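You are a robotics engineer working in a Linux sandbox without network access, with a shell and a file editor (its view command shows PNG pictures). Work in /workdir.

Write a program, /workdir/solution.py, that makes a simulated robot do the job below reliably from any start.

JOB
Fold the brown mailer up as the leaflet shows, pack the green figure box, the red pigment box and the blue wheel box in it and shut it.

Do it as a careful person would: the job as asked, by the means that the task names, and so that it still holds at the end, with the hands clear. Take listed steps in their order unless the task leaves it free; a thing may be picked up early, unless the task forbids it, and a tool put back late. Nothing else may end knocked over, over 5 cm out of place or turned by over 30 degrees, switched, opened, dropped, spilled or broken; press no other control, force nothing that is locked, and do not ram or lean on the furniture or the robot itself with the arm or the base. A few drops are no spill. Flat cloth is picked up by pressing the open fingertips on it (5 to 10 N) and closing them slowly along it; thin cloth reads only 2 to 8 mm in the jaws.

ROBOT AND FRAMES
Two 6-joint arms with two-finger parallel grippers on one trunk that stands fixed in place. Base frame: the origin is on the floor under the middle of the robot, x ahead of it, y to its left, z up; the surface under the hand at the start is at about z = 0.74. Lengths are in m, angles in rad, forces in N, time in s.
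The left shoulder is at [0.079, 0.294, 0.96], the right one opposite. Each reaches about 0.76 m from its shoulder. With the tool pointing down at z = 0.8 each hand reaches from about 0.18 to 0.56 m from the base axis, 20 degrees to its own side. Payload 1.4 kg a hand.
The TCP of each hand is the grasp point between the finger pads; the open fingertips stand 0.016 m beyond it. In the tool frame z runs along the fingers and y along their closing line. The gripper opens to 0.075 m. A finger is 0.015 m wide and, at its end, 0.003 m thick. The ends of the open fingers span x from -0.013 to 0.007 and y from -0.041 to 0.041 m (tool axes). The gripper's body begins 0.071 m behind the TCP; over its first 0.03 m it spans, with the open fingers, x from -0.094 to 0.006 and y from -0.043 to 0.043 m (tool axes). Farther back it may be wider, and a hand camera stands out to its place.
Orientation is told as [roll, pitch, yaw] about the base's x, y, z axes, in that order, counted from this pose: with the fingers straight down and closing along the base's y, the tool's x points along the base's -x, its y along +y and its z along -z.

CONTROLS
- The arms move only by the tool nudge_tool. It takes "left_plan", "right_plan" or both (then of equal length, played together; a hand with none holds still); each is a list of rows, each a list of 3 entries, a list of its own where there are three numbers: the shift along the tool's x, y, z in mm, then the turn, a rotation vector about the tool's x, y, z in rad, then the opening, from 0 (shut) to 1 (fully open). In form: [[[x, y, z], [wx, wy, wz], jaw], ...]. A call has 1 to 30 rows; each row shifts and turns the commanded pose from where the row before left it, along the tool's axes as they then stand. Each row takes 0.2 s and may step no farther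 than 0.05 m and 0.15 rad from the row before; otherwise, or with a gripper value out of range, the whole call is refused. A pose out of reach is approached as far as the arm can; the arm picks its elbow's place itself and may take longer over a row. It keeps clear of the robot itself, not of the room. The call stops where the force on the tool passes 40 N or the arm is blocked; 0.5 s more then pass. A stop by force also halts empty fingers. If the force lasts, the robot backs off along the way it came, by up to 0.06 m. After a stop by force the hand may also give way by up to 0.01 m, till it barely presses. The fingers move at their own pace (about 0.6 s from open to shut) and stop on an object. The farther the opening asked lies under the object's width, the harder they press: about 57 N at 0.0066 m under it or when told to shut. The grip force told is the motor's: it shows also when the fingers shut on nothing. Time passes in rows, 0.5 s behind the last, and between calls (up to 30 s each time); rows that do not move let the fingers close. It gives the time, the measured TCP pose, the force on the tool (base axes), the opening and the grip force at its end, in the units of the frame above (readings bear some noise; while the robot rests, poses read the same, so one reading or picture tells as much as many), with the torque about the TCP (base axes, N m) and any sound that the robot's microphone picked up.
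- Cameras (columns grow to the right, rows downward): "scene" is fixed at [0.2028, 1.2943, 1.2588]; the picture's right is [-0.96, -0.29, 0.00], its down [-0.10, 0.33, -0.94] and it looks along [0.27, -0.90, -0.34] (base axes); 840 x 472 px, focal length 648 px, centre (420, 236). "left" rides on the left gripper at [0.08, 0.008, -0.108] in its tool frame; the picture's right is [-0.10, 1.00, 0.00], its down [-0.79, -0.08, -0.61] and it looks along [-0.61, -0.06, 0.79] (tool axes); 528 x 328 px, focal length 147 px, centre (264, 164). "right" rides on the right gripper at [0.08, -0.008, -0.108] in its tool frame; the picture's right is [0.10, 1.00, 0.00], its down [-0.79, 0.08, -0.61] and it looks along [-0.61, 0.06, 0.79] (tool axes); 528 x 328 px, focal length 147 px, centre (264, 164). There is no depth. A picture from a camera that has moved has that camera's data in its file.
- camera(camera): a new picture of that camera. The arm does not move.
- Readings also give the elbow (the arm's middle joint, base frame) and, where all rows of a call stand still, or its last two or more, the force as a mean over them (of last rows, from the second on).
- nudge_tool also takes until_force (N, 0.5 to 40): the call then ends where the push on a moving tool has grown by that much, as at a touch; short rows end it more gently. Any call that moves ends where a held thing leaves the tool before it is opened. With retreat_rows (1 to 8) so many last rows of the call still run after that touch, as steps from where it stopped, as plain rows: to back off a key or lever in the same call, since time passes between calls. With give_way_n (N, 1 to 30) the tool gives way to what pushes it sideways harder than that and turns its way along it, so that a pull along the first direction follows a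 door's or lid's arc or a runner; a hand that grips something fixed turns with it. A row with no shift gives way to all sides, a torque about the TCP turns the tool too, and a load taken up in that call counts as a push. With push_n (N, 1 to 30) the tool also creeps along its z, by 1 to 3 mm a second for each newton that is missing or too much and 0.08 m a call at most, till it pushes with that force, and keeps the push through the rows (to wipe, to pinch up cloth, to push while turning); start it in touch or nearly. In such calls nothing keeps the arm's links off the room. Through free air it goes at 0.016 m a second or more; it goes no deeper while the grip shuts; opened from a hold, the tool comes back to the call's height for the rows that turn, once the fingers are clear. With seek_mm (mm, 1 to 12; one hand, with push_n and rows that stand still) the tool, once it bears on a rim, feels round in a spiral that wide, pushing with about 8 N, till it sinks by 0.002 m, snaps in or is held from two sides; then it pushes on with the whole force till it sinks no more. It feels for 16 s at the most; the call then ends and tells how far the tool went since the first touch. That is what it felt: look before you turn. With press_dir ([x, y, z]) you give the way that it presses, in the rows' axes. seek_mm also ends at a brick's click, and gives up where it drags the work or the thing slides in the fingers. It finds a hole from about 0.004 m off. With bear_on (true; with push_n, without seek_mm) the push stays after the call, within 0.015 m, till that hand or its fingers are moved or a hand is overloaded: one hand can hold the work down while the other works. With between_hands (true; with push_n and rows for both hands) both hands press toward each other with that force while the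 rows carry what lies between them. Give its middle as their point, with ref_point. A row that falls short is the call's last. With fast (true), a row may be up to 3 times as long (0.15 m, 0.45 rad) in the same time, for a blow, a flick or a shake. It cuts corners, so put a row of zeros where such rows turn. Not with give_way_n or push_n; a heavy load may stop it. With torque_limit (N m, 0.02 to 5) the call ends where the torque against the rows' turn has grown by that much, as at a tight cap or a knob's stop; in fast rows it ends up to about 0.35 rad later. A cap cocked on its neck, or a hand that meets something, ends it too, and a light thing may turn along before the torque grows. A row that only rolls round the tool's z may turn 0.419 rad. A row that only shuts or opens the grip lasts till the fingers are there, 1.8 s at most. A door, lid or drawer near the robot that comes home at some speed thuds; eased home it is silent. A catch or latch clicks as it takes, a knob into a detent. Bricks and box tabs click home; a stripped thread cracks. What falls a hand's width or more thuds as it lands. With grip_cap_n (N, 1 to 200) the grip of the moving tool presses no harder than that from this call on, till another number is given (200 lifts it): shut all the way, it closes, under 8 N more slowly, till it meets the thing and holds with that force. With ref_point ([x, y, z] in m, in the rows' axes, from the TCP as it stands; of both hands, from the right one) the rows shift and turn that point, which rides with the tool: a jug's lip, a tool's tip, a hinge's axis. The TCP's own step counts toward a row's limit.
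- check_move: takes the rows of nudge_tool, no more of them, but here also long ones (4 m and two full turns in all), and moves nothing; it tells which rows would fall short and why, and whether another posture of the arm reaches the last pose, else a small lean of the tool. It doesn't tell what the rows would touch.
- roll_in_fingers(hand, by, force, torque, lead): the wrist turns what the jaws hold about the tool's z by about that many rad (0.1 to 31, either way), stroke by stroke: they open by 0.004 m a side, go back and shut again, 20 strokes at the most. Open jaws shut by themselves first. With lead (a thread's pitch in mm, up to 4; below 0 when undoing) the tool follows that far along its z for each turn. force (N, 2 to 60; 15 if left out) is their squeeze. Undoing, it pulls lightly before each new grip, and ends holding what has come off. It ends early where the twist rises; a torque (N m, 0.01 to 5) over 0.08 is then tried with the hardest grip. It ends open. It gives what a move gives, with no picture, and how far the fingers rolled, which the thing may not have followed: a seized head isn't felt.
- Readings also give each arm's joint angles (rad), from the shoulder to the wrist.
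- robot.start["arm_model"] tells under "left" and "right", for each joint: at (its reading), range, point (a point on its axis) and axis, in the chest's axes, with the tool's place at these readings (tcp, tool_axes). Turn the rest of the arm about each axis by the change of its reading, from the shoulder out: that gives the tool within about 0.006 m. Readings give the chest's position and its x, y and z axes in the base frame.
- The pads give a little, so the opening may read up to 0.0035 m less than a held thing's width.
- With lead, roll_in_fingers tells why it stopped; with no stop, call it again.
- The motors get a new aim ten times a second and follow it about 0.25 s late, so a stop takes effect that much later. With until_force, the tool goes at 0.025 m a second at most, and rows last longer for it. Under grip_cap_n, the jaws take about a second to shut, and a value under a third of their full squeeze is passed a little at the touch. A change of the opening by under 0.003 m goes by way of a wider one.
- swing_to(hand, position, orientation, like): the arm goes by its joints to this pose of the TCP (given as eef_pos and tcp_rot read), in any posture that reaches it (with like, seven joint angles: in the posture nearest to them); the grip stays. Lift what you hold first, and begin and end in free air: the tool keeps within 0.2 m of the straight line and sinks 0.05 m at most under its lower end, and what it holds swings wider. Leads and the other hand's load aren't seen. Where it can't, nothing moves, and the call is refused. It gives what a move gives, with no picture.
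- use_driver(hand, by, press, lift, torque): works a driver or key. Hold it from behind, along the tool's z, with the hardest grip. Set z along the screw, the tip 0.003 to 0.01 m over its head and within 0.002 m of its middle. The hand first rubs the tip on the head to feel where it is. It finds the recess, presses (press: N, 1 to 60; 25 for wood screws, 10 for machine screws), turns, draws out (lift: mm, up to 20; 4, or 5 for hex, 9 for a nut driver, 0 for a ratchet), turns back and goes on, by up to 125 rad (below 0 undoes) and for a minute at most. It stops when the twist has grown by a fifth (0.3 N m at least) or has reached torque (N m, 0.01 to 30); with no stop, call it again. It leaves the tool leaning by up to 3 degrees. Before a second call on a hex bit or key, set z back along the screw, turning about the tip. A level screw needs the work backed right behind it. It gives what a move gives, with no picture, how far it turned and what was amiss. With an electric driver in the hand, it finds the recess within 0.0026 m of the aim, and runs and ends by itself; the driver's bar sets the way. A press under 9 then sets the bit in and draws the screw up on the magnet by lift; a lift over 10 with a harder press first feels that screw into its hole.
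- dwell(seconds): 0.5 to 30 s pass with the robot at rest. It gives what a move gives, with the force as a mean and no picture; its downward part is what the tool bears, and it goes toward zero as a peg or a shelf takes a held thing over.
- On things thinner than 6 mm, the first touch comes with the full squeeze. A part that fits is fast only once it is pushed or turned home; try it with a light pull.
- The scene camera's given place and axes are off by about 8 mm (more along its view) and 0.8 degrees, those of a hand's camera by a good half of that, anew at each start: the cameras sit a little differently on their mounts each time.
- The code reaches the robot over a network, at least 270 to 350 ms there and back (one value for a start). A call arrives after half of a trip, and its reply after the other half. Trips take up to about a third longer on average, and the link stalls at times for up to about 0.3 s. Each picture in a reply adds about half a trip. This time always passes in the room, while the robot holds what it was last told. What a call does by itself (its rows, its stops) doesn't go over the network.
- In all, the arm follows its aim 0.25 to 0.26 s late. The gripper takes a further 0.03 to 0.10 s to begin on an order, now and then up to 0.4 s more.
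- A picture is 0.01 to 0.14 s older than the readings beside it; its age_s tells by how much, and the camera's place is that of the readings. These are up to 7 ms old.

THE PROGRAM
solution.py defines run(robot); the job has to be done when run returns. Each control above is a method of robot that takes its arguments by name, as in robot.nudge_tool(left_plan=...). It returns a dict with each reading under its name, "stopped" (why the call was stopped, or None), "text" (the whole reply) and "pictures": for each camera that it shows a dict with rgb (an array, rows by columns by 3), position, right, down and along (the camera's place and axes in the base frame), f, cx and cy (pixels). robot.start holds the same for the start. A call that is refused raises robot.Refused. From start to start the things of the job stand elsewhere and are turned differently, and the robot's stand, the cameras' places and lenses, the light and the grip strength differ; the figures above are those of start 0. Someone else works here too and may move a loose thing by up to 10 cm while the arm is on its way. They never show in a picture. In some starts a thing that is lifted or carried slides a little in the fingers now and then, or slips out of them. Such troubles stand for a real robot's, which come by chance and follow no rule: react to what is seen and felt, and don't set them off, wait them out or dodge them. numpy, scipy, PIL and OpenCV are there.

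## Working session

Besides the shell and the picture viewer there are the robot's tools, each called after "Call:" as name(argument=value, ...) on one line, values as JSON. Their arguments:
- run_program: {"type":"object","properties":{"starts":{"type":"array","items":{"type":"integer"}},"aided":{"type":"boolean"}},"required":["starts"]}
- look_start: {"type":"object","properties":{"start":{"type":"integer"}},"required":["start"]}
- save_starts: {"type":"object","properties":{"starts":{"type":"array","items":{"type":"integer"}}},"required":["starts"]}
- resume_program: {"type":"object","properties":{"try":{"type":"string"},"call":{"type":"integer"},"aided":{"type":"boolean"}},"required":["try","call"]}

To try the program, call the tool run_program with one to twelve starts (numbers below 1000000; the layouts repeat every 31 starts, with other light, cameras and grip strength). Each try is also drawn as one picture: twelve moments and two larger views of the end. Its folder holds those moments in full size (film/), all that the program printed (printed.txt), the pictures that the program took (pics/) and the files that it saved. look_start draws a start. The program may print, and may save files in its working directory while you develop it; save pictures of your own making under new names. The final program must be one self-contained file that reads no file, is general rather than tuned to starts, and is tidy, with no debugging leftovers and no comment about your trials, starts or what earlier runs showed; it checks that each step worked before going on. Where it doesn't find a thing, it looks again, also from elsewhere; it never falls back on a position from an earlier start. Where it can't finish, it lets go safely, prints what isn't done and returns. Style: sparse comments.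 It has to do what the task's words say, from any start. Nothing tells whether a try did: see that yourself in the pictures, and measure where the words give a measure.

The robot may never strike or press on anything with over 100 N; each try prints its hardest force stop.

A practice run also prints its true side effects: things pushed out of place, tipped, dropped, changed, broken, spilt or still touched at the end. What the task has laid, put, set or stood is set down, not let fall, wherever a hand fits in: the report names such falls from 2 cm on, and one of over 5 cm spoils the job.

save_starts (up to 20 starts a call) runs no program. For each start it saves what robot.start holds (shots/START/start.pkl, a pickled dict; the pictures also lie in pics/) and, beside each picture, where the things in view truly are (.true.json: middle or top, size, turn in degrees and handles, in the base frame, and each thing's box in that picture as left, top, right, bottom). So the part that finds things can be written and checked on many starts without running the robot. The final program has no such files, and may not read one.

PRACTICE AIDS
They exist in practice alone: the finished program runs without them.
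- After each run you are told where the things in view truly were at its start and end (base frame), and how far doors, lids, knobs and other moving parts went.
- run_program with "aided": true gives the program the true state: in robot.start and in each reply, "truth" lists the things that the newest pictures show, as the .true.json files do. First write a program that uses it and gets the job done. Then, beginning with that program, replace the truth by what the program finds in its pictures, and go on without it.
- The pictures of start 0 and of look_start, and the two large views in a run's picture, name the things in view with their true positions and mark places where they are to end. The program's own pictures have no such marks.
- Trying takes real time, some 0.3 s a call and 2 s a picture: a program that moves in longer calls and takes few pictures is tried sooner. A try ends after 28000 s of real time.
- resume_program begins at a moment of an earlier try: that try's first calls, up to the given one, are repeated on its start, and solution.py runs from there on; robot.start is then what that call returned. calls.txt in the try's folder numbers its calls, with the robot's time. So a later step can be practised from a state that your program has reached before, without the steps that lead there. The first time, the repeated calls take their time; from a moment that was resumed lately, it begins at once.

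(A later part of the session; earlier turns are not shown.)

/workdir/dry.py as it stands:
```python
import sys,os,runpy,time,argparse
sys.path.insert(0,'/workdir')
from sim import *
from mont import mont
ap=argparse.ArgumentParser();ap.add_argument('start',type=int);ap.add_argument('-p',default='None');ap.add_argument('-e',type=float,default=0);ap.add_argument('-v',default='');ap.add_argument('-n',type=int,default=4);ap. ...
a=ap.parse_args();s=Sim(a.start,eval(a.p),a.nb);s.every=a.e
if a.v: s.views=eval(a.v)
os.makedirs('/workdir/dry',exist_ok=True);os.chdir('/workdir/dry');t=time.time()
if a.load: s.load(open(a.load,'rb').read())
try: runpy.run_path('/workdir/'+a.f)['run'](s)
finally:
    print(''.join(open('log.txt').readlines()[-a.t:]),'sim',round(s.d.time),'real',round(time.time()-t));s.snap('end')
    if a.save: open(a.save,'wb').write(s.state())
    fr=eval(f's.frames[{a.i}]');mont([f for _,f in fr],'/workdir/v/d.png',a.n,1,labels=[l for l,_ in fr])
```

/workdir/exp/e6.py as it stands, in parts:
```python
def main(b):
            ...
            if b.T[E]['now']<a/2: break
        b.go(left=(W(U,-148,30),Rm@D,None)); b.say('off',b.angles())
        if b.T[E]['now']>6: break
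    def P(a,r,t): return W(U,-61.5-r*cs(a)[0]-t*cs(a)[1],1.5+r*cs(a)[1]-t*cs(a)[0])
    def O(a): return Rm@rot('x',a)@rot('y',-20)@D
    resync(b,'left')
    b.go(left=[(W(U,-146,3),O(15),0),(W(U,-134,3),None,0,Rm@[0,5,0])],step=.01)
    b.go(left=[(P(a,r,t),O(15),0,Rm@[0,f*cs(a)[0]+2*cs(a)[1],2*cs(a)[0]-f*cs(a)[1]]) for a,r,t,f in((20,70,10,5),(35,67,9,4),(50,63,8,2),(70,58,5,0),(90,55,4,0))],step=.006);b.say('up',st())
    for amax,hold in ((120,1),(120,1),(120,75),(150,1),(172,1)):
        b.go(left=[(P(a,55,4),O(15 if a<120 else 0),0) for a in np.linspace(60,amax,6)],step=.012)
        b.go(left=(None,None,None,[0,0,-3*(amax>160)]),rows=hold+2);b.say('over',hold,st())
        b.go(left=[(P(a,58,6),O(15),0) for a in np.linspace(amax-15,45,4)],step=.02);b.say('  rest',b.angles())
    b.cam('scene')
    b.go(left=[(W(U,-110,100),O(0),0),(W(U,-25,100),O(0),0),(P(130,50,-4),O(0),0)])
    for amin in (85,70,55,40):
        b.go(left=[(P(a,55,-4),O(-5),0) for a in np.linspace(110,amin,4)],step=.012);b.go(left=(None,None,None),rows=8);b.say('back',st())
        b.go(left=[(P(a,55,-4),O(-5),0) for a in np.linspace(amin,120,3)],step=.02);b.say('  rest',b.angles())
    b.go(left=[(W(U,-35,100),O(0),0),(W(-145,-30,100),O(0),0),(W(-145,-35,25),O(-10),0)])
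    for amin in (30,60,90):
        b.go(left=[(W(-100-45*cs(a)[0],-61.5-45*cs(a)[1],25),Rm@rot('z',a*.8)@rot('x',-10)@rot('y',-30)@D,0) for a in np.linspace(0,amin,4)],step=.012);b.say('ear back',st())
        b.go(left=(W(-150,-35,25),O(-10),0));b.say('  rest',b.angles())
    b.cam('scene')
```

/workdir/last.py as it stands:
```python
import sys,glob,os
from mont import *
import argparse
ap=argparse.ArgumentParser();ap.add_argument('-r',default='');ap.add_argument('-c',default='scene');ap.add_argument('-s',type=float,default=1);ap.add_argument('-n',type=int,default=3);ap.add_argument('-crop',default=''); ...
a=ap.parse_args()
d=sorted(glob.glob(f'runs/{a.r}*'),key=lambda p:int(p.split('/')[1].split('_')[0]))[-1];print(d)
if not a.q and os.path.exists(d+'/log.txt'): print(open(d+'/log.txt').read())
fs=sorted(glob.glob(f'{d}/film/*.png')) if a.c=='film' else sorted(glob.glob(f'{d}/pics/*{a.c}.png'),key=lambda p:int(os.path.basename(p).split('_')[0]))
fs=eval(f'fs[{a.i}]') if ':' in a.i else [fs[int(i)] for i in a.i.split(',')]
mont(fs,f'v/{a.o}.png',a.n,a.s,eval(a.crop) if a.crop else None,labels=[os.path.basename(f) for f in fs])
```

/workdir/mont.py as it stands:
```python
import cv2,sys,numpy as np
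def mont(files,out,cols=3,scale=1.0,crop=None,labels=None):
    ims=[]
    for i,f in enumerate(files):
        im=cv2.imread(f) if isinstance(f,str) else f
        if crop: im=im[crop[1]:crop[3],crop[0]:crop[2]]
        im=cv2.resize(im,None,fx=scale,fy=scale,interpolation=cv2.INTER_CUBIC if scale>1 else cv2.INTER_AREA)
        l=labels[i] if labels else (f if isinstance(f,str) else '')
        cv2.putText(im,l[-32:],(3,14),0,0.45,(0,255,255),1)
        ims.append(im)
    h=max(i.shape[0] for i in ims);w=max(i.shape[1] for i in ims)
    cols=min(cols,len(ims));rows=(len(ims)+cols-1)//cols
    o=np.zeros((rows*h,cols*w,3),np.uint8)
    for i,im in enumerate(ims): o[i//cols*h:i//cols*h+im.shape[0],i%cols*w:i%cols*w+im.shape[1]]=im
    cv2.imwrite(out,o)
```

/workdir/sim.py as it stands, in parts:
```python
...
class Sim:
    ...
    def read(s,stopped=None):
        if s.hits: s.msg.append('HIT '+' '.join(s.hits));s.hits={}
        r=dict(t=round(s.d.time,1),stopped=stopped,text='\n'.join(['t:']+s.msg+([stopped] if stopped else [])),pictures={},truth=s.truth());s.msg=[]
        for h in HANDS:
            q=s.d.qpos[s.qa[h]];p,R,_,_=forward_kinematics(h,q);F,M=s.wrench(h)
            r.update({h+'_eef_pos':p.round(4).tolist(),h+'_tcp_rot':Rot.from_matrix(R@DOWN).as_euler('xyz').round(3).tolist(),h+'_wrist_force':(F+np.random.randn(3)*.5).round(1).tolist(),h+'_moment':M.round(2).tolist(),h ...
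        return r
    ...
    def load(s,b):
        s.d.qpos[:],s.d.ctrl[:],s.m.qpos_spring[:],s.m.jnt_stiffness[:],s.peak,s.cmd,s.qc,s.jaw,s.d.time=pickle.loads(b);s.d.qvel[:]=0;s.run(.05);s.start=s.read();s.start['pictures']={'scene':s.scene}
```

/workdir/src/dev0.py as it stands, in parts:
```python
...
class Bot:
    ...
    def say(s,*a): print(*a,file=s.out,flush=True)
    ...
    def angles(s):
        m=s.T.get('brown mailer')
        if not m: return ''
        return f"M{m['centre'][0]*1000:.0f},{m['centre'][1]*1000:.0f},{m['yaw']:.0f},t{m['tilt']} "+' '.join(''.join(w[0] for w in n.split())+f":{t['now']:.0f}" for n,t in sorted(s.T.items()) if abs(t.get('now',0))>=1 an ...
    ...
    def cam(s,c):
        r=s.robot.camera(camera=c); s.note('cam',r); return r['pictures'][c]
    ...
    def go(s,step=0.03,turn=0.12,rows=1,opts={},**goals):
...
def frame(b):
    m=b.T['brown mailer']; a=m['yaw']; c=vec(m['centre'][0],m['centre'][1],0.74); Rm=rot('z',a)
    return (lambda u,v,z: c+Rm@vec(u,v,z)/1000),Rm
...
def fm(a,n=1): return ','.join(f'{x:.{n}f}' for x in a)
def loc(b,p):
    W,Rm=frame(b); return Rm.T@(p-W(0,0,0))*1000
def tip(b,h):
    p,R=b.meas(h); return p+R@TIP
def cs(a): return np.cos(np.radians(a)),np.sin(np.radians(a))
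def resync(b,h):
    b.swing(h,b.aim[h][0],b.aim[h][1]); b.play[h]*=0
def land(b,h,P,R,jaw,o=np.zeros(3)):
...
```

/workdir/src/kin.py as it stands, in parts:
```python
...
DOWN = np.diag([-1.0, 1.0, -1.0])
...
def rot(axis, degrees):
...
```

Call:
resume_program(try="017_start26", call=91, aided=true)

```text
start 26: the program ran to its end; ended at 246 s after 35 calls; force stops 0; side effects: none; picture: runs/019_start26/film.png
truly, at the start (base frame, m): brown mailer middle [0.42, 0.134, 0.741], turned -91.0 degrees; green figure box middle [0.544, -0.091, 0.748], turned -75.0 degrees; brown mailer inside top [0.424, 0.134, 0.743], turned -91.0 degrees; red pigment box middle [0.266, -0.082, 0.748], turned -80.0 degrees; blue wheel box middle [0.561, -0.29, 0.748], turned -114.0 degrees; brown mailer right inner wall middle [0.417, -0.085, 0.741], turned to 0.0 degrees (shut 90.0, open 0.0); brown mailer front wall middle [0.322, 0.135, 0.741], turned to 0.0 degrees (shut 90.0, open 0.0); brown mailer right wall top middle [0.418, -0.046, 0.741], turned to 0.0 degrees (shut 90.0, open 0.0); brown mailer right outer wall middle [0.418, -0.006, 0.741], turned to 0.0 degrees (shut 90.0, open 0.0); brown mailer right front ear middle [0.322, 0.007, 0.741], turned to -0.0 degrees (shut 90.0, open 0.0); brown mailer left front ear middle [0.325, 0.263, 0.741], turned to -0.0 degrees (shut 90.0, open 0.0); brown mailer left outer wall middle [0.422, 0.274, 0.741], turned to 0.0 degrees (shut 90.0, open 0.0); brown mailer right back ear middle [0.515, 0.005, 0.741], turned to 0.0 degrees (shut 90.0, open 0.0); brown mailer back wall middle [0.518, 0.133, 0.741], turned to -0.0 degrees (shut 90.0, open 0.0); brown mailer left wall top middle [0.422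, 0.314, 0.741], turned to 0.0 degrees (shut 90.0, open 0.0); brown mailer left back ear middle [0.518, 0.26, 0.741], turned to 0.0 degrees (shut 90.0, open 0.0)
truly, at the end (base frame, m): brown mailer middle [0.42, 0.134, 0.742], turned -91.0 degrees; green figure box middle [0.544, -0.091, 0.748], turned -75.0 degrees; brown mailer inside top [0.424, 0.134, 0.743], turned -91.0 degrees; red pigment box middle [0.266, -0.082, 0.748], turned -80.0 degrees; blue wheel box middle [0.561, -0.29, 0.748], turned -114.0 degrees; brown mailer left front ear middle [0.324, 0.231, 0.769], turned to 98.6 degrees (shut 90.0, open 0.0); brown mailer right wall top middle [0.417, -0.046, 0.742], turned to -0.0 degrees (shut 90.0, open 0.0); brown mailer right outer wall middle [0.418, -0.006, 0.742], turned to 0.0 degrees (shut 90.0, open 0.0); brown mailer front wall middle [0.322, 0.135, 0.742], turned to 0.0 degrees (shut 90.0, open 0.0); brown mailer right inner wall middle [0.417, -0.085, 0.742], turned to -0.0 degrees (shut 90.0, open 0.0); brown mailer left outer wall middle [0.422, 0.274, 0.742], turned to -0.0 degrees (shut 90.0, open 0.0); brown mailer right back ear middle [0.515, 0.005, 0.742], turned to 0.0 degrees (shut 90.0, open 0.0); brown mailer left wall top middle [0.422, 0.314, 0.742], turned to -0.0 degrees (shut 90.0, open 0.0); brown mailer right front ear middle [0.321, 0.007, 0.742], turned to 0.0 degrees (shut 90.0, open 0.0); brown mailer left inner wall middle [0.423, 0.353, 0.742], turned to -0.0 degrees (shut 90.0, open 0.0); brown mailer back wall middle [0.518, 0.132, 0.742], turned to -0.0 degrees (shut 90.0, open 0.0)
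truly, parts that move: brown mailer right inner wall turns from 90 (shut) to 0 (open) degrees: 0 at the start, 0 to 0 on the way, -0 at the end; brown mailer front wall turns from 90 (shut) to 0 (open) degrees: 0 at the start, 0 to 0 on the way, 0 at the end; brown mailer right wall top turns from 90 (shut) to 0 (open) degrees: 0 at the start, 0 to 0 on the way, -0 at the end; brown mailer right outer wall turns from 90 (shut) to 0 (open) degrees: 0 at the start, 0 to 0 on the way, 0 at the end; brown mailer right front ear turns from 90 (shut) to 0 (open) degrees: -0 at the start, -0 to -0 on the way, 0 at the end; brown mailer left front ear turns from 90 (shut) to 0 (open) degrees: -0 at the start, -0.1 to 172 on the way, 98.6 at the end; brown mailer left outer wall turns from 90 (shut) to 0 (open) degrees: 0 at the start, 0 to 0 on the way, -0 at the end; brown mailer right back ear turns from 90 (shut) to 0 (open) degrees: 0 at the start, 0 to 0 on the way, 0 at the end
```

```bash
cd /workdir && python3 last.py -c film -i 0: -n 4 -s 0.5
```

```text
runs/019_start26
back -120,-93,38 F0.3,-1.4,0.1 M420,134,-91,t0 lfe:58
  rest M420,134,-91,t0 lfe:78
back -136,-95,23 F1.2,0.6,1.0 M420,134,-91,t0 lfe:30
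  rest M420,134,-91,t0 lfe:59
back -142,-95,12 F-0.0,0.7,1.1 M420,134,-91,t0 lfe:13
  rest M420,134,-91,t0 lfe:41
back -142,-94,1 F0.7,1.4,6.5 M420,134,-91,t0 
  rest M420,134,-91,t0 lfe:28
back -143,-96,1 F0.3,0.4,5.2 M420,134,-91,t0 
  rest M420,134,-91,t0 lfe:26
fwd -104,-97,41 F-1.1,0.8,-0.2 M420,134,-91,t0 lfe:87
  rest M420,134,-91,t0 lfe:46
fwd -82,-96,38 F-0.6,0.6,0.4 M420,134,-91,t0 lfe:116
  rest M420,134,-91,t0 lfe:47
fwd -58,-95,6 F0.9,-0.4,4.7 M420,134,-91,t0 lfe:172
  rest M420,134,-91,t0 lfe:93
fwd -59,-95,6 F-0.4,0.3,4.3 M420,134,-91,t0 lfe:172
  rest M420,134,-91,t0 lfe:99
TXT left hand out of reach, approached as far as the arm can: row 10 (row 10: the arm would meet the robot's body; short by 0.006 m and 0.07 rad)
```

```bash
cd /workdir && python3 - <<'E'
s=open('exp/e6.py').read()
a=s.index("    RR=");b=s.index("    def P(a")
s=s[:a]+'''    RR=Rm@rot('y',25)@rot('z',110)@DOWN;D=DOWN;E='front wall'
    def st(): return fm(loc(b,tip(b,'left')),0)+' F'+fm((Rm.T@b.r['left_wrist_force']),1)+' '+b.angles()
    b.go(left=(W(-166,-100,120),Rm@D,0));b.go(right=(W(-20,45,25),RR,0))
    b.go(right=[(W(-20,45,4),None,None),(None,None,None,[0,0,-14])],step=.006)
    U=-40
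    for fh,lag,sp in ((5,0,.012),(7,0,.02),(7,15,.012),(4,15,.02)):
        W,Rm=frame(b);resync(b,'left')
        z=land(b,'left',W(U,-143,0),Rm@D,0)
        b.go(left=[(W(U,-136,z),None,None),(None,None,None,Rm@[0,fh,0])],step=.002,rows=4,opts=dict(push_n=2));b.say('pre',st())
        b.go(left=[(W(U,-61.5-75*cs(a)[0],z+75*cs(a)[1]),Rm@rot('x',-min(a,lag))@rot('y',-a*.3)@D,None,Rm@[0,fh*cs(a)[0]+1*cs(a)[1],1-fh*cs(a)[1]]) for a in (8,16,24,32,40)],step=sp);b.say('arc',st())
        b.go(left=(W(U,-148,30),Rm@D,None)); b.say('off',b.angles())
        if b.T[E]['now']>6: break
    else: return
    b.go(right=[(W(-20,45,25),RR,0),(W(70,45,25),RR,0)]);b.go(right=[(W(70,45,4),None,None),(None,None,None,[0,0,-14])],step=.006)
'''+s[b:]
s=s.replace("((120,1),(120,1),(120,75),(150,1),(172,1))","((120,1),(120,1),(120,25),(150,1))").replace("(85,70,55,40)","(70,60)")
open('exp/e6.py','w').write(s)
E
cat src/kin.py src/dev0.py exp/e6.py > solution.py
```

```text
(no output)
```

Call:
run_program(starts=[26], aided=true)

```text
start 26: the program ran to its end; ended at 4 s after 1 calls; force stops 0; side effects: none; picture: runs/020_start26/film.png
truly, at the start (base frame, m): brown mailer middle [0.42, 0.134, 0.741], turned -91.0 degrees; green figure box middle [0.544, -0.091, 0.748], turned -75.0 degrees; brown mailer inside top [0.424, 0.134, 0.743], turned -91.0 degrees; red pigment box middle [0.266, -0.082, 0.748], turned -80.0 degrees; blue wheel box middle [0.561, -0.29, 0.748], turned -114.0 degrees; brown mailer right inner wall middle [0.417, -0.085, 0.741], turned to 0.0 degrees (shut 90.0, open 0.0); brown mailer front wall middle [0.322, 0.135, 0.741], turned to 0.0 degrees (shut 90.0, open 0.0); brown mailer right wall top middle [0.418, -0.046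, 0.741], turned to 0.0 degrees (shut 90.0, open 0.0); brown mailer right outer wall middle [0.418, -0.006, 0.741], turned to 0.0 degrees (shut 90.0, open 0.0); brown mailer right front ear middle [0.322, 0.007, 0.741], turned to -0.0 degrees (shut 90.0, open 0.0); brown mailer left front ear middle [0.325, 0.263, 0.741], turned to -0.0 degrees (shut 90.0, open 0.0); brown mailer left outer wall middle [0.422, 0.274, 0.741], turned to 0.0 degrees (shut 90.0, open 0.0); brown mailer right back ear middle [0.515, 0.005, 0.741], turned to 0.0 degrees (shut 90.0, open 0.0); brown mailer back wall middle [0.518, 0.133, 0.741], turned to -0.0 degrees (shut 90.0, open 0.0); brown mailer left wall top middle [0.422, 0.314, 0.741], turned to 0.0 degrees (shut 90.0, open 0.0); brown mailer left back ear middle [0.518, 0.26, 0.741], turned to 0.0 degrees (shut 90.0, open 0.0)
truly, at the end (base frame, m): brown mailer middle [0.42, 0.134, 0.741], turned -91.0 degrees; green figure box middle [0.544, -0.091, 0.748], turned -75.0 degrees; brown mailer inside top [0.424, 0.134, 0.743], turned -91.0 degrees; red pigment box middle [0.266, -0.082, 0.748], turned -80.0 degrees; blue wheel box middle [0.561, -0.29, 0.748], turned -114.0 degrees; brown mailer left front ear middle [0.325, 0.263, 0.741], turned to -0.0 degrees (shut 90.0, open 0.0); brown mailer left wall top middle [0.422, 0.314, 0.741], turned to 0.0 degrees (shut 90.0, open 0.0); brown mailer left outer wall middle [0.422, 0.274, 0.741], turned to 0.0 degrees (shut 90.0, open 0.0); brown mailer left inner wall middle [0.423, 0.353, 0.741], turned to 0.0 degrees (shut 90.0, open 0.0); brown mailer front wall middle [0.322, 0.135, 0.741], turned to 0.0 degrees (shut 90.0, open 0.0); brown mailer right inner wall middle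 [0.417, -0.085, 0.741], turned to 0.0 degrees (shut 90.0, open 0.0); brown mailer left back ear middle [0.518, 0.26, 0.741], turned to 0.0 degrees (shut 90.0, open 0.0); brown mailer right wall top middle [0.418, -0.046, 0.741], turned to 0.0 degrees (shut 90.0, open 0.0); brown mailer right outer wall middle [0.418, -0.006, 0.741], turned to 0.0 degrees (shut 90.0, open 0.0); brown mailer right front ear middle [0.322, 0.007, 0.741], turned to -0.0 degrees (shut 90.0, open 0.0); brown mailer back wall middle [0.518, 0.133, 0.741], turned to -0.0 degrees (shut 90.0, open 0.0)
truly, parts that move: brown mailer right inner wall turns from 90 (shut) to 0 (open) degrees: 0 at the start, 0 to 0 on the way, 0 at the end; brown mailer front wall turns from 90 (shut) to 0 (open) degrees: 0 at the start, 0 to 0 on the way, 0 at the end; brown mailer right wall top turns from 90 (shut) to 0 (open) degrees: 0 at the start, 0 to 0 on the way, 0 at the end; brown mailer right outer wall turns from 90 (shut) to 0 (open) degrees: 0 at the start, 0 to 0 on the way, 0 at the end; brown mailer right front ear turns from 90 (shut) to 0 (open) degrees: -0 at the start, -0 to -0 on the way, -0 at the end; brown mailer left front ear turns from 90 (shut) to 0 (open) degrees: -0 at the start, -0 to -0 on the way, -0 at the end; brown mailer left outer wall turns from 90 (shut) to 0 (open) degrees: 0 at the start, 0 to 0 on the way, 0 at the end; brown mailer right back ear turns from 90 (shut) to 0 (open) degrees: 0 at the start, 0 to 0 on the way, 0 at the end
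```

```bash
cd /workdir && python3 last.py -c film -i 0: -n 4 -s 0.5
```

```text
runs/020_start26
IK right [0.68 1.42 0.24 1.23 1.3  0.44] [0.44854309 0.1034935  0.79152319]
```

```bash
cd /workdir && sed -i 's/W(-20,45,/W(-5,25,/g; s/U=-40/U=-25/; s/W(70,45,/W(80,35,/g' exp/e6.py && sed -i 's/^    def P(a,r,t)/    U=-60\n    def P(a,r,t)/' exp/e6.py && cat > law.py <<'E'
import numpy as np
def update(s,dt):
    q=s.d.qpos[s.hq];r=s.m.qpos_spring[s.hq]
    y=np.radians(17)+.38*np.maximum(0,q-np.radians(17))
    s.m.qpos_spring[s.hq]=np.clip(r,q-y,q+np.radians(26));s.m.jnt_stiffness[s.hj]=s.k0*.2
E
cat src/kin.py src/dev0.py exp/e6.py > solution.py && python3 dry.py 26 -t 45 | cut -c1-110
```

```text
IK right [0.72 1.48 0.24 1.12 1.25 0.44] [0.44508345 0.13856293 0.765     ]
 sim 4 real 0
```

```bash
cd /workdir && python3 - <<'E'
s=open('exp/e6.py').read()
s=s.replace("    b.go(left=(W(-166,-100,120),Rm@D,0));","""    b.go(left=(W(-166,-100,120),Rm@D,0))
    b.go(right=[(W(80,-20,30),D,0)]);b.go(right=[(W(80,-20,4),D,0),(None,None,None,[0,0,-6]),(W(190,-20,4),D,0,[0,-2,-6]),(W(190,-20,30),D,0)],step=.01);b.cam('left');b.say(b.angles());W,Rm=frame(b)
    """)
open('exp/e6.py','w').write(s)
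E
cat src/kin.py src/dev0.py exp/e6.py > solution.py && python3 dry.py 26 -t 45 | cut -c1-110
```

```text
M397,39,-75,t0 
pre -24,-137,0 F-0.7,-7.7,2.7 M397,39,-75,t0 
arc -24,-121,46 F0.1,-5.2,2.7 M397,39,-75,t0 fw:37
off M397,39,-75,t0 fw:12
up -59,-71,59 F-1.2,-0.8,0.9 M402,39,-78,t0 fw:84
over 1 -57,-54,52 F0.1,-2.7,2.2 M403,40,-79,t0 fw:103
  rest M404,42,-80,t0 fw:53
over 1 -52,-55,53 F-0.5,-2.2,1.3 M404,42,-80,t0 fw:101
  rest M405,42,-80,t0 fw:53
over 25 -52,-57,51 F1.1,-2.1,1.4 M405,42,-80,t0 fw:100
  rest M406,42,-81,t0 fw:53
over 1 -51,-36,37 F-0.5,-2.3,3.6 M406,42,-81,t0 fw:130
  rest M408,44,-82,t0 fw:70
back -46,-92,56 F0.4,1.8,0.7 M408,44,-82,t0 fw:57
  rest M408,44,-82,t0 fw:70
back -45,-98,53 F-0.7,1.2,0.0 M408,44,-82,t0 fw:50
  rest M408,44,-82,t0 fw:70
ear back -137,-76,28 F-0.9,1.2,0.5 M398,37,-76,t0 fw:59 lfe:-7
  rest M398,37,-76,t0 fw:70
ear back -143,-72,24 F-0.9,1.5,0.7 M389,28,-70,t0 fw:63 lfe:-9
  rest M389,28,-69,t0 fw:70
TXT HIT trunk~left_cam
ear back -121,-69,28 F-0.7,2.1,-1.1 M387,26,-68,t0 fw:62 lfe:-8
TXT HIT trunk~left_cam
  rest M387,26,-68,t0 fw:70
 sim 110 real 37
```

Call:
run_program(starts=[26], aided=true)

```text
start 26: the program ran to its end; ended at 48 s after 28 calls; force stops 0; side effects: mailer is still touched; mailer front is still touched; picture: runs/021_start26/film.png
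truly, at the start (base frame, m): brown mailer middle [0.42, 0.134, 0.741], turned -91.0 degrees; green figure box middle [0.544, -0.091, 0.748], turned -75.0 degrees; brown mailer inside top [0.424, 0.134, 0.743], turned -91.0 degrees; red pigment box middle [0.266, -0.082, 0.748], turned -80.0 degrees; blue wheel box middle [0.561, -0.29, 0.748], turned -114.0 degrees; brown mailer right inner wall middle [0.417, -0.085, 0.741], turned to 0.0 degrees (shut 90.0, open 0.0); brown mailer front wall middle [0.322, 0.135, 0.741], turned to 0.0 degrees (shut 90.0, open 0.0); brown mailer right wall top middle [0.418, -0.046, 0.741], turned to 0.0 degrees (shut 90.0, open 0.0); brown mailer right outer wall middle [0.418, -0.006, 0.741], turned to 0.0 degrees (shut 90.0, open 0.0); brown mailer right front ear middle [0.322, 0.007, 0.741], turned to -0.0 degrees (shut 90.0, open 0.0); brown mailer left front ear middle [0.325, 0.263, 0.741], turned to -0.0 degrees (shut 90.0, open 0.0); brown mailer left outer wall middle [0.422, 0.274, 0.741], turned to 0.0 degrees (shut 90.0, open 0.0); brown mailer right back ear middle [0.515, 0.005, 0.741], turned to 0.0 degrees (shut 90.0, open 0.0); brown mailer back wall middle [0.518, 0.133, 0.741], turned to -0.0 degrees (shut 90.0, open 0.0); brown mailer left wall top middle [0.422, 0.314, 0.741], turned to 0.0 degrees (shut 90.0, open 0.0); brown mailer left back ear middle [0.518, 0.26, 0.741], turned to 0.0 degrees (shut 90.0, open 0.0)
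truly, at the end (base frame, m): brown mailer middle [0.41, 0.099, 0.741], turned -86.0 degrees; green figure box middle [0.546, -0.1, 0.748], turned -75.0 degrees; brown mailer inside top [0.414, 0.099, 0.743], turned -86.0 degrees; red pigment box middle [0.266, -0.082, 0.748], turned -80.0 degrees; blue wheel box middle [0.561, -0.29, 0.748], turned -114.0 degrees; brown mailer front wall middle [0.313, 0.092, 0.744], turned to 3.5 degrees (shut 90.0, open 0.0); brown mailer back wall middle [0.508, 0.105, 0.741], turned to 0.0 degrees (shut 90.0, open 0.0); brown mailer left front ear middle [0.306, 0.22, 0.744], turned to 0.0 degrees (shut 90.0, open 0.0); brown mailer right outer wall middle [0.419, -0.041, 0.742], turned to 0.2 degrees (shut 90.0, open 0.0); brown mailer right back ear middle [0.515, -0.023, 0.742], turned to 1.0 degrees (shut 90.0, open 0.0); brown mailer left outer wall middle [0.401, 0.238, 0.742], turned to 0.2 degrees (shut 90.0, open 0.0); brown mailer left back ear middle [0.498, 0.232, 0.742], turned to 0.0 degrees (shut 90.0, open 0.0); brown mailer lid middle [0.604, 0.111, 0.742], turned to 0.0 degrees (shut 90.0, open 0.0); brown mailer right wall top middle [0.421, -0.081, 0.742], turned to 0.2 degrees (shut 90.0, open 0.0); brown mailer left wall top middle [0.399, 0.278, 0.742], turned to 0.0 degrees (shut 90.0, open 0.0); brown mailer right lid wing middle [0.612, -0.008, 0.742], turned to 0.0 degrees (shut 90.0, open 0.0)
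truly, parts that move: brown mailer right inner wall turns from 90 (shut) to 0 (open) degrees: 0 at the start, 0 to 0 on the way, -0 at the end; brown mailer front wall turns from 90 (shut) to 0 (open) degrees: 0 at the start, 0 to 3.5 on the way, 3.5 at the end; brown mailer right wall top turns from 90 (shut) to 0 (open) degrees: 0 at the start, 0 to 0.2 on the way, 0.2 at the end; brown mailer right outer wall turns from 90 (shut) to 0 (open) degrees: 0 at the start, 0 to 0.3 on the way, 0.2 at the end; brown mailer right front ear turns from 90 (shut) to 0 (open) degrees: -0 at the start, -0 to -0 on the way, 0 at the end; brown mailer left front ear turns from 90 (shut) to 0 (open) degrees: -0 at the start, -0 to -0 on the way, 0 at the end; brown mailer left outer wall turns from 90 (shut) to 0 (open) degrees: 0 at the start, 0 to 0.2 on the way, 0.2 at the end; brown mailer right back ear turns from 90 (shut) to 0 (open) degrees: 0 at the start, 0 to 1.1 on the way, 1 at the end
```

```bash
cd /workdir && python3 last.py -c film -i 0: -n 4 -s 0.5
```

```text
runs/021_start26
M410,98,-86,t0 rbe:1
pre -23,-133,2 F-0.2,-5.2,2.8 M410,99,-86,t0 rbe:1
arc -21,-99,47 F0.8,1.2,-0.3 M410,99,-86,t0 rbe:1
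off M410,99,-86,t0 rbe:1
pre -27,-132,1 F-0.6,-6.7,0.4 M410,99,-86,t0 rbe:1
arc -19,-90,49 F0.1,0.4,-0.2 M410,99,-86,t0 rbe:1
off M410,99,-86,t0 rbe:1
pre -26,-132,1 F-0.1,-5.4,1.1 M410,99,-86,t0 rbe:1
TXT left hand out of reach, approached as far as the arm can: row 2 (row 2: the arm would meet the other arm; short by 0.003 m and 0.035 rad)
```

View /workdir/v/a.png

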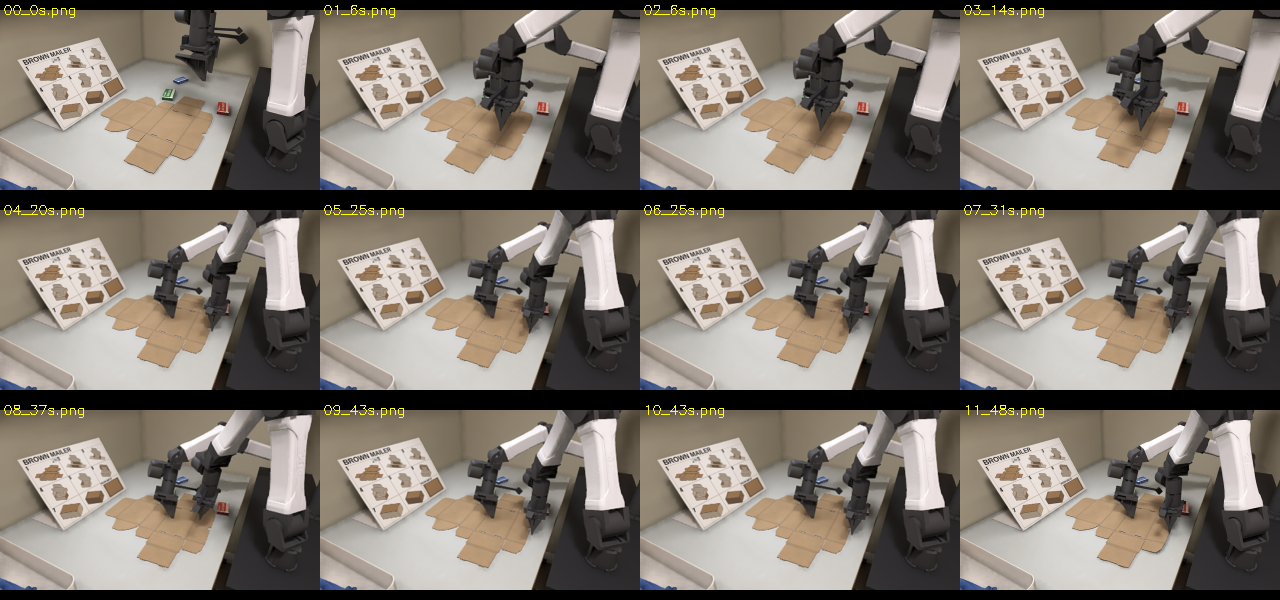

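```bash
cd /workdir && python3 - <<'E'
import pickle
L=pickle.load(open('runs/021_start26/log.pkl','rb'))
for tag,r,c,q in L[1:8]:
    if tag!='cam': print(tag,r['t'],r['right_eef_pos'],r['right_wrist_force'])
E
```

```text
go 3.5 [0.3562, -0.1703, 0.9534] [0.1, -0.7, 0.1]
go 6.3 [0.3962, 0.0541, 0.7868] [-2.2, -2.9, -0.6]
go 10.9 [0.3982, -0.0567, 0.782] [-1.0, 0.4, 0.5]
go 13.6 [0.4407, 0.0982, 0.7798] [1.6, 1.1, 0.2]
go 16.2 [0.435, 0.0959, 0.7586] [-0.3, -1.8, 17.2]
swing 17.3 [0.435, 0.0959, 0.7587] [2.0, -1.3, 17.1]
```

```bash
cd /workdir && head -n 22 runs/017*/log.txt | cut -c1-130; for r in 012 013 014; do echo == $r; head -n 24 runs/${r}*/log.txt | cut -c1-110; done; cat exp/e4.py | head -30
```

```text
TXT the left forearm leant on something, up to 12 N
TXT the left forearm leant on something, up to 15 N
TXT the left forearm leant on something, up to 13 N
TXT the left forearm leant on something, up to 14 N
TXT the left forearm leant on something, up to 15 N
wedge 3 -272.0,19.3 F-0.8,1.9 M420,134,-91,t0 
TXT the left forearm leant on something, up to 13 N
wedge 6 -270.7,22.1 F0.4,2.3 M420,134,-91,t0 
TXT the left forearm leant on something, up to 16 N
wedge 10 -260.1,25.2 F-0.5,2.0 M420,134,-91,t0 
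TXT the left forearm leant on something, up to 14 N
up -256.7,23.9 F-0.3,2.3 M420,134,-91,t0 
TXT the left forearm leant on something, up to 10 N
up -234.1,9.3 F0.6,0.3 M420,134,-91,t0 
up -233.2,17.8 F-0.9,-0.4 M420,134,-91,t0 
off -286.5,21.3 F2.2,1.0 M420,134,-91,t0 
10 -156.2,11.6 F-4.3,-0.2 M420,134,-91,t0 lfe:12
20 -153.4,22.0 F-3.7,-0.7 M420,134,-91,t0 lfe:22
30 -149.1,31.1 F-4.8,1.6 M420,134,-91,t0 lfe:32
40 -130.8,34.3 F-0.2,0.1 M420,134,-91,t0 lfe:11
off M420,134,-91,t0 lfe:11
wait M420,134,-91,t0 lfe:11
== 012
0 1 3 -146.0,-0.1 F-1,11 | -133.8,0.2 F-3,1 | -133.2,13.5 F-3,-2 M421,134,-91,t3 fw:4 rbe:3 rfe:2 rlw:2 row:3
   rel M421,134,-91,t0 rbe:1 rfe:1 rlw:1
0 2.5 5 -147.9,0.0 F-1,10 | -133.4,2.0 F-5,-0 | -133.3,14.2 F-3,-1 M425,136,-93,t3 fw:5 rbe:3 rfe:3 rlw:3 row:
   rel M425,136,-93,t0 rbe:1 rfe:1 rlw:1
TXT stops so far: 1, the hardest at 40 N
TXT stopped in row 3 (left hand): the force on the tool passed its limit at 40 N (the readings are from after 
TXT stops so far: 1, the hardest at 40 N
TXT stops so far: 1, the hardest at 40 N
8 1 3 -146.9,1.1 F0,1 | -121.3,6.4 F-1,0 | -124.1,18.1 F1,-1 M431,135,-94,t0 rbe:1 rfe:1 rlw:1
TXT stops so far: 1, the hardest at 40 N
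   rel M431,135,-94,t0 rbe:1 rfe:1 rlw:1
TXT stops so far: 1, the hardest at 40 N
TXT stops so far: 1, the hardest at 40 N
TXT stops so far: 1, the hardest at 40 N
TXT stops so far: 1, the hardest at 40 N
8 2.5 5 -153.4,-0.1 F-3,11 | -99.8,10.0 F-0,0 | -110.0,22.6 F0,-0 M435,134,-95,t0 rbe:1 rfe:1 rlw:1
TXT stops so far: 1, the hardest at 40 N
   rel M435,134,-95,t0 rbe:1 rfe:1 rlw:1
TXT stops so far: 1, the hardest at 40 N
TXT stops so far: 1, the hardest at 40 N
TXT stops so far: 1, the hardest at 40 N
TXT stops so far: 1, the hardest at 40 N
20 1 3 -155.6,0.1 F-3,13 | -153.0,0.8 F-13,17 | -121.2,20.0 F-1,-1 M435,134,-95,t0 rbe:1 rfe:1 rlw:1
TXT stops so far: 1, the hardest at 40 N
== 013
-145.0,2.2 F0.1,0.6 | -145.6,0.1 F0.1,0.4 | -133.8,2.1 F-5.3,-0.2
8 -111.1,19.9 F0.6,-0.1 M420,134,-91,t0 
16 -106.9,28.9 F0.6,0.2 M420,134,-91,t0 
24 -105.7,38.7 F-0.4,-0.3 M420,134,-91,t0 
32 -102.2,48.3 F-0.6,-0.2 M420,134,-91,t0 
40 -98.6,55.4 F-0.2,-0.5 M420,134,-91,t0 
== 014
0 -144.9,2.4 F0.1,0.5 | -145.2,0.1 F0.1,0.5 | -133.6,0.2 F-5.4,2.1
4 -133.4,4.3 F-2.4,-1.0 M420,134,-91,t0 fw:3
8 -133.0,7.2 F-2.8,-1.2 M420,134,-91,t0 fw:6
16 -101.2,24.2 F0.1,-0.5 M420,134,-91,t0 
1 -145.5,2.4 F0.4,0.4 | -145.9,0.5 F0.4,0.8 | -134.2,0.7 F-2.6,0.1 | -132.8,0.8 F-5.7,2.5
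4 -133.0,7.9 F-3.4,-2.3 M420,134,-91,t0 fw:6
8 -104.0,20.3 F-0.1,-1.0 M420,134,-91,t0 
0 -145.9,4.0 F-0.3,0.5 | -146.3,0.9 F-0.5,1.0 | -146.4,-0.1 F-0.2,2.9 | -133.6,0.1 F-5.2,2.3
4 -133.1,4.9 F-3.0,-1.5 M420,134,-91,t0 fw:4
8 -132.6,9.3 F-3.4,-1.6 M420,134,-91,t0 fw:7
16 -100.7,26.5 F-0.5,-1.6 M420,134,-91,t0 
1 -143.3,3.1 F0.2,0.9 | -143.8,0.2 F0.3,0.9 | -134.0,1.2 F-3.0,1.1 | -132.8,0.8 F-6.7,1.8
4 -132.6,9.4 F-3.5,-1.7 M420,134,-91,t0 fw:6
8 -103.3,22.5 F0.6,-0.2 M420,134,-91,t0 
def cs(a): return np.cos(np.radians(a)),np.sin(np.radians(a))
def main(b):
    W,Rm=frame(b)
    RR=Rm@rot('y',40)@rot('z',110)@DOWN;D=rot('y',-0)@DOWN
    RL=Rm@D
    b.go(left=(W(-166,-100,120),RL,0));b.go(right=(W(40,0,25),RR,0))
    b.go(right=[(W(40,0,4),None,None),(None,None,None,[0,0,-22])],step=.006)
    U=-70
    def st(): return fm(loc(b,tip(b,'left'))[1:])+' F'+fm((Rm.T@b.r['left_wrist_force'])[1:],1)
    def lift(fh,mode):
        W,Rm=frame(b);o=[]
        b.go(left=(W(U,-142,12),RL,0))
        z=5
        for i in range(8):
            b.go(left=(W(U,-142,z),RL,0),step=.004);o.append(st())
            if loc(b,tip(b,'left'))[2]<0.7: break
            z-=min(3,loc(b,tip(b,'left'))[2])
        if mode==0: b.go(left=[(W(U,-135,z),None,None),(None,None,None,Rm@[0,fh,0]),(None,None,None,Rm@[0,fh,0])],step=.002,rows=4,opts=dict(push_n=2))
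        else:
            b.go(left=[(W(U,-135,z),None,None),(None,None,None,Rm@[0,2,-1])],step=.004);o.append(st())
            b.go(left=[(None,None,None,Rm@[0,2,-5]),(None,None,None,Rm@[0,fh+2,-4])],step=.004)
        o.append(st())
        b.say(mode,' | '.join(o))
        for a in (4,8,16,24,32,40):
            b.go(left=[(W(U,-61.5-75*cs(a)[0],z+75*cs(a)[1]),Rm@rot('x',-min(a,16)*.6)@D,None,Rm@[0,fh*cs(a)[0],2-fh*.9*cs(a)[1]])]*3,step=.003);b.say(a,st(),b.angles())
            if a>=8 and b.T['front wall']['now']<2: b.go(left=(W(U,-142,40),RL,0));b.swing('left',W(U,-142,40),RL); b.play['left']*=0; return False
        return b.T['front wall']['now']>4
    def away():
        b.go(left=(W(U,-148,30),RL,None)); b.show('off','left')
        b.go(left=(None,None,None),rows=25); b.show('wait','left')
```

```bash
cd /workdir && cat > exp/e8.py <<'E'
def main(b):
    W,Rm=frame(b)
    RR=Rm@rot('y',25)@rot('z',110)@DOWN;D=rot('z',90)@DOWN;RL=Rm@D;V=-92;E='left front ear'
    def st(o=np.zeros(3)): return fm(loc(b,tip(b,'left')-o)[::2],0)+' F'+fm((Rm.T@b.r['left_wrist_force'])[::2],1)+f" a{b.T[E]['now']:.0f}"
    b.go(left=(W(-170,V,60),RL,0));b.go(right=[(W(60,V,25),RR,0)]);b.go(right=[(W(60,V,4),None,None),(None,None,None,[0,0,-14])],step=.006);b.cam('left')
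    for nm,u0,u1 in (('card',-120,-60),('table',-170,-230)):
        b.go(left=[(W(u0,V,20),RL,0),(W(u0,V,3),RL,0),(None,None,None,[0,0,-4])],step=.006)
        for k in (1,2,3): b.go(left=(W(u0+(u1-u0)*k/3,V,3),RL,0,[0,0,-4]),step=.002,opts=dict(push_n=6));b.say(nm,st())
        b.go(left=(W(u1,V,30),RL,0));resync(b,'left')
    def trial(tilt,jaw,fh,amax,sp,relax):
        W,Rm=frame(b);R=Rm@rot('y',-tilt)@D;o=-R[:,1]*.0375*jaw;s=[]
        b.go(left=(W(-165,V,25)+o,R,jaw));resync(b,'left')
        z=land(b,'left',W(-164,V,0),R,jaw,o);s.append(st(o))
        b.go(left=[(W(-157,V,z)+o,None,None),(None,None,None,Rm@[fh,0,0])],step=.002,rows=4,opts=dict(push_n=2,press_dir=(R.T@[0,0,-1]).tolist()));s.append(st(o))
        def G(a,f): return (W(-100-57*cs(a)[0],V,z+57*cs(a)[1])+o,None,None,Rm@[f*cs(a)[0],0,.5-f*cs(a)[1]])
        b.go(left=[G(a,fh) for a in np.linspace(0,amax,4)[1:]],step=sp);s.append(st(o))
        for f in relax:
            if b.T[E]['now']<5: break
            b.go(left=G(amax,f));s.append(f'f{f} '+st(o))
        b.go(left=(W(-180,V,30)+o,R,jaw));b.say(tilt,jaw,fh,' | '.join(s),b.angles())
    for tilt,jaw in ((0,0),(13,0),(3,.5),(12,.5),(25,.5),(40,.5)):
        trial(tilt,jaw,5,13,.003,(4,3,2,1,0,-1));trial(tilt,jaw,4,13,.01,())
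    trial(12,.5,5,45,.004,(4,3,2,1))
E
cat src/kin.py src/dev0.py exp/e8.py > solution.py && python3 dry.py 26 -t 5 | cut -c1-250
```

```text
25 0.5 5 -161,1 F-0.7,2.5 a4 | -155,1 F-5.6,0.9 a5 | -149,16 F-2.1,0.1 a24 | f4 -145,19 F-1.1,0.2 a30 | f3 -145,19 F-0.3,-0.8 a31 | f2 -146,19 F-0.6,-0.6 a29 | f1 -149,19 F-0.6,-0.4 a25 | f0 -152,18 F0.2,-0.2 a21 | f-1 -155,18 F-0.1,0.2 a13 M420,127,
25 0.5 4 -162,1 F-1.5,2.8 a8 | -152,1 F-4.2,1.8 a8 | -148,14 F-1.4,0.9 a24 M420,127,-91,t0 lfe:10
40 0.5 5 -161,1 F-0.7,2.3 a8 | -143,5 F-1.4,0.8 a18 | -139,15 F0.4,0.1 a29 | f4 -140,16 F0.5,0.4 a29 | f3 -142,16 F0.4,-0.1 a27 | f2 -145,16 F0.0,0.2 a25 | f1 -147,15 F0.8,-0.4 a22 | f0 -150,15 F0.6,-0.7 a20 | f-1 -152,14 F-0.3,0.0 a17 M420,127,-91,t
40 0.5 4 -161,1 F-0.8,2.7 a8 | -146,4 F-0.2,-0.4 a15 | -142,14 F-0.2,-0.8 a26 M420,127,-91,t0 lfe:10
12 0.5 5 -162,0 F-0.8,2.5 a8 | -154,1 F-5.2,2.4 a9 | -131,41 F0.0,-0.7 a56 | f4 -131,43 F-1.1,-0.6 a56 | f3 -133,44 F-0.4,-0.5 a55 | f2 -135,45 F-0.5,0.1 a53 | f1 -136,46 F0.3,0.1 a29 M420,126,-91,t0 lfe:25
 sim 232 real 55
```

Call:
run_program(starts=[26], aided=true)

```text
start 26: the program ran to its end; ended at 190 s after 127 calls; force stops 0; side effects: mailer front is still touched; picture: runs/022_start26/film.png
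truly, at the start (base frame, m): brown mailer middle [0.42, 0.134, 0.741], turned -91.0 degrees; green figure box middle [0.544, -0.091, 0.748], turned -75.0 degrees; brown mailer inside top [0.424, 0.134, 0.743], turned -91.0 degrees; red pigment box middle [0.266, -0.082, 0.748], turned -80.0 degrees; blue wheel box middle [0.561, -0.29, 0.748], turned -114.0 degrees; brown mailer right inner wall middle [0.417, -0.085, 0.741], turned to 0.0 degrees (shut 90.0, open 0.0); brown mailer front wall middle [0.322, 0.135, 0.741], turned to 0.0 degrees (shut 90.0, open 0.0); brown mailer right wall top middle [0.418, -0.046, 0.741], turned to 0.0 degrees (shut 90.0, open 0.0); brown mailer right outer wall middle [0.418, -0.006, 0.741], turned to 0.0 degrees (shut 90.0, open 0.0); brown mailer right front ear middle [0.322, 0.007, 0.741], turned to -0.0 degrees (shut 90.0, open 0.0); brown mailer left front ear middle [0.325, 0.263, 0.741], turned to -0.0 degrees (shut 90.0, open 0.0); brown mailer left outer wall middle [0.422, 0.274, 0.741], turned to 0.0 degrees (shut 90.0, open 0.0); brown mailer right back ear middle [0.515, 0.005, 0.741], turned to 0.0 degrees (shut 90.0, open 0.0); brown mailer back wall middle [0.518, 0.133, 0.741], turned to -0.0 degrees (shut 90.0, open 0.0); brown mailer left wall top middle [0.422, 0.314, 0.741], turned to 0.0 degrees (shut 90.0, open 0.0); brown mailer left back ear middle [0.518, 0.26, 0.741], turned to 0.0 degrees (shut 90.0, open 0.0)
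truly, at the end (base frame, m): brown mailer middle [0.42, 0.134, 0.742], turned -91.0 degrees; green figure box middle [0.544, -0.091, 0.748], turned -75.0 degrees; brown mailer inside top [0.424, 0.134, 0.743], turned -91.0 degrees; red pigment box middle [0.266, -0.082, 0.748], turned -80.0 degrees; blue wheel box middle [0.561, -0.29, 0.748], turned -114.0 degrees; brown mailer right front ear middle [0.322, 0.007, 0.742], turned to 0.0 degrees (shut 90.0, open 0.0); brown mailer left front ear middle [0.325, 0.263, 0.741], turned to -0.0 degrees (shut 90.0, open 0.0); brown mailer front wall middle [0.322, 0.135, 0.741], turned to 0.0 degrees (shut 90.0, open 0.0); brown mailer left wall top middle [0.422, 0.314, 0.742], turned to -0.0 degrees (shut 90.0, open 0.0); brown mailer left outer wall middle [0.422, 0.274, 0.742], turned to 0.0 degrees (shut 90.0, open 0.0); brown mailer right outer wall middle [0.418, -0.006, 0.742], turned to 0.0 degrees (shut 90.0, open 0.0); brown mailer left inner wall middle [0.423, 0.353, 0.742], turned to -0.0 degrees (shut 90.0, open 0.0); brown mailer right wall top middle [0.418, -0.046, 0.742], turned to -0.0 degrees (shut 90.0, open 0.0); brown mailer right inner wall middle [0.417, -0.085, 0.742], turned to -0.0 degrees (shut 90.0, open 0.0); brown mailer right back ear middle [0.515, 0.005, 0.742], turned to 0.0 degrees (shut 90.0, open 0.0); brown mailer left back ear middle [0.518, 0.26, 0.742], turned to -0.0 degrees (shut 90.0, open 0.0)
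truly, parts that move: brown mailer right inner wall turns from 90 (shut) to 0 (open) degrees: 0 at the start, 0 to 0 on the way, -0 at the end; brown mailer front wall turns from 90 (shut) to 0 (open) degrees: 0 at the start, 0 to 0 on the way, 0 at the end; brown mailer right wall top turns from 90 (shut) to 0 (open) degrees: 0 at the start, 0 to 0 on the way, -0 at the end; brown mailer right outer wall turns from 90 (shut) to 0 (open) degrees: 0 at the start, 0 to 0 on the way, 0 at the end; brown mailer right front ear turns from 90 (shut) to 0 (open) degrees: -0 at the start, -0 to -0 on the way, 0 at the end; brown mailer left front ear turns from 90 (shut) to 0 (open) degrees: -0 at the start, -0.1 to 13.8 on the way, -0 at the end; brown mailer left outer wall turns from 90 (shut) to 0 (open) degrees: 0 at the start, 0 to 0 on the way, 0 at the end; brown mailer right back ear turns from 90 (shut) to 0 (open) degrees: 0 at the start, 0 to 0 on the way, 0 at the end
```

```bash
cd /workdir && python3 last.py -c film -i 0: -n 4 -s 0.5 | sed 's/ M420,134,-91,t0//'
```

```text
runs/022_start26
card -115,2 F-3.1,4.6 a-0
card -99,2 F-6.0,6.5 a0
card -78,2 F-3.5,4.8 a0
table -175,-1 F3.8,5.3 a0
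table -188,-1 F5.2,6.5 a0
table -209,-1 F4.9,6.6 a0
0 0 5 -163,0 F0.1,0.3 a0 | -157,-1 F-5.5,3.1 a-0 | -156,11 F-3.5,-0.5 a12 | f4 -156,12 F-3.3,-0.5 a13 | f3 -156,13 F-2.9,-1.0 a13 | f2 -148,14 F1.2,-0.7 a-0 
0 0 4 -162,-1 F0.3,3.2 a-0 | -158,-1 F-4.1,2.9 a-0 | -156,13 F-2.8,-1.2 a14 
13 0 5 -162,-0 F-1.0,-0.7 a-0 | -157,-1 F-5.4,2.8 a-0 | -139,14 F-0.6,-1.5 a1 
13 0 4 -162,0 F-0.3,0.4 a1 | -157,-1 F-4.7,4.0 a1 | -145,14 F0.6,-0.6 a-0 
3 0.5 5 -163,0 F-0.2,0.5 a-0 | -155,-0 F-4.4,2.6 a-0 | -141,14 F-0.5,-0.3 a0 
3 0.5 4 -162,0 F-0.5,0.5 a0 | -155,-0 F-3.1,2.1 a-0 | -148,14 F-0.0,-1.4 a-0 
12 0.5 5 -164,-0 F-0.1,0.5 a-0 | -154,-0 F-4.1,1.3 a-0 | -141,15 F0.0,-0.9 a-0 
12 0.5 4 -163,0 F0.3,1.4 a-0 | -155,-0 F-3.1,0.5 a-0 | -146,13 F-0.8,0.5 a0 
25 0.5 5 -162,0 F0.0,0.1 a0 | -154,0 F-5.4,4.2 a0 | -140,16 F-1.0,0.0 a1 
25 0.5 4 -163,0 F0.6,1.4 a1 | -155,-0 F-4.2,3.3 a0 | -146,13 F-1.2,-1.4 a1 
40 0.5 5 -163,1 F-1.0,3.2 a1 | -154,1 F-4.9,1.0 a1 | -142,12 F-0.1,-0.7 a0 
40 0.5 4 -161,1 F-1.2,2.3 a0 | -154,1 F-4.0,2.5 a-0 | -143,11 F-0.8,-0.9 a0 
12 0.5 5 -164,-0 F0.1,0.2 a0 | -155,-0 F-3.7,1.2 a0 | -128,40 F-0.1,-0.6 a-0 
```

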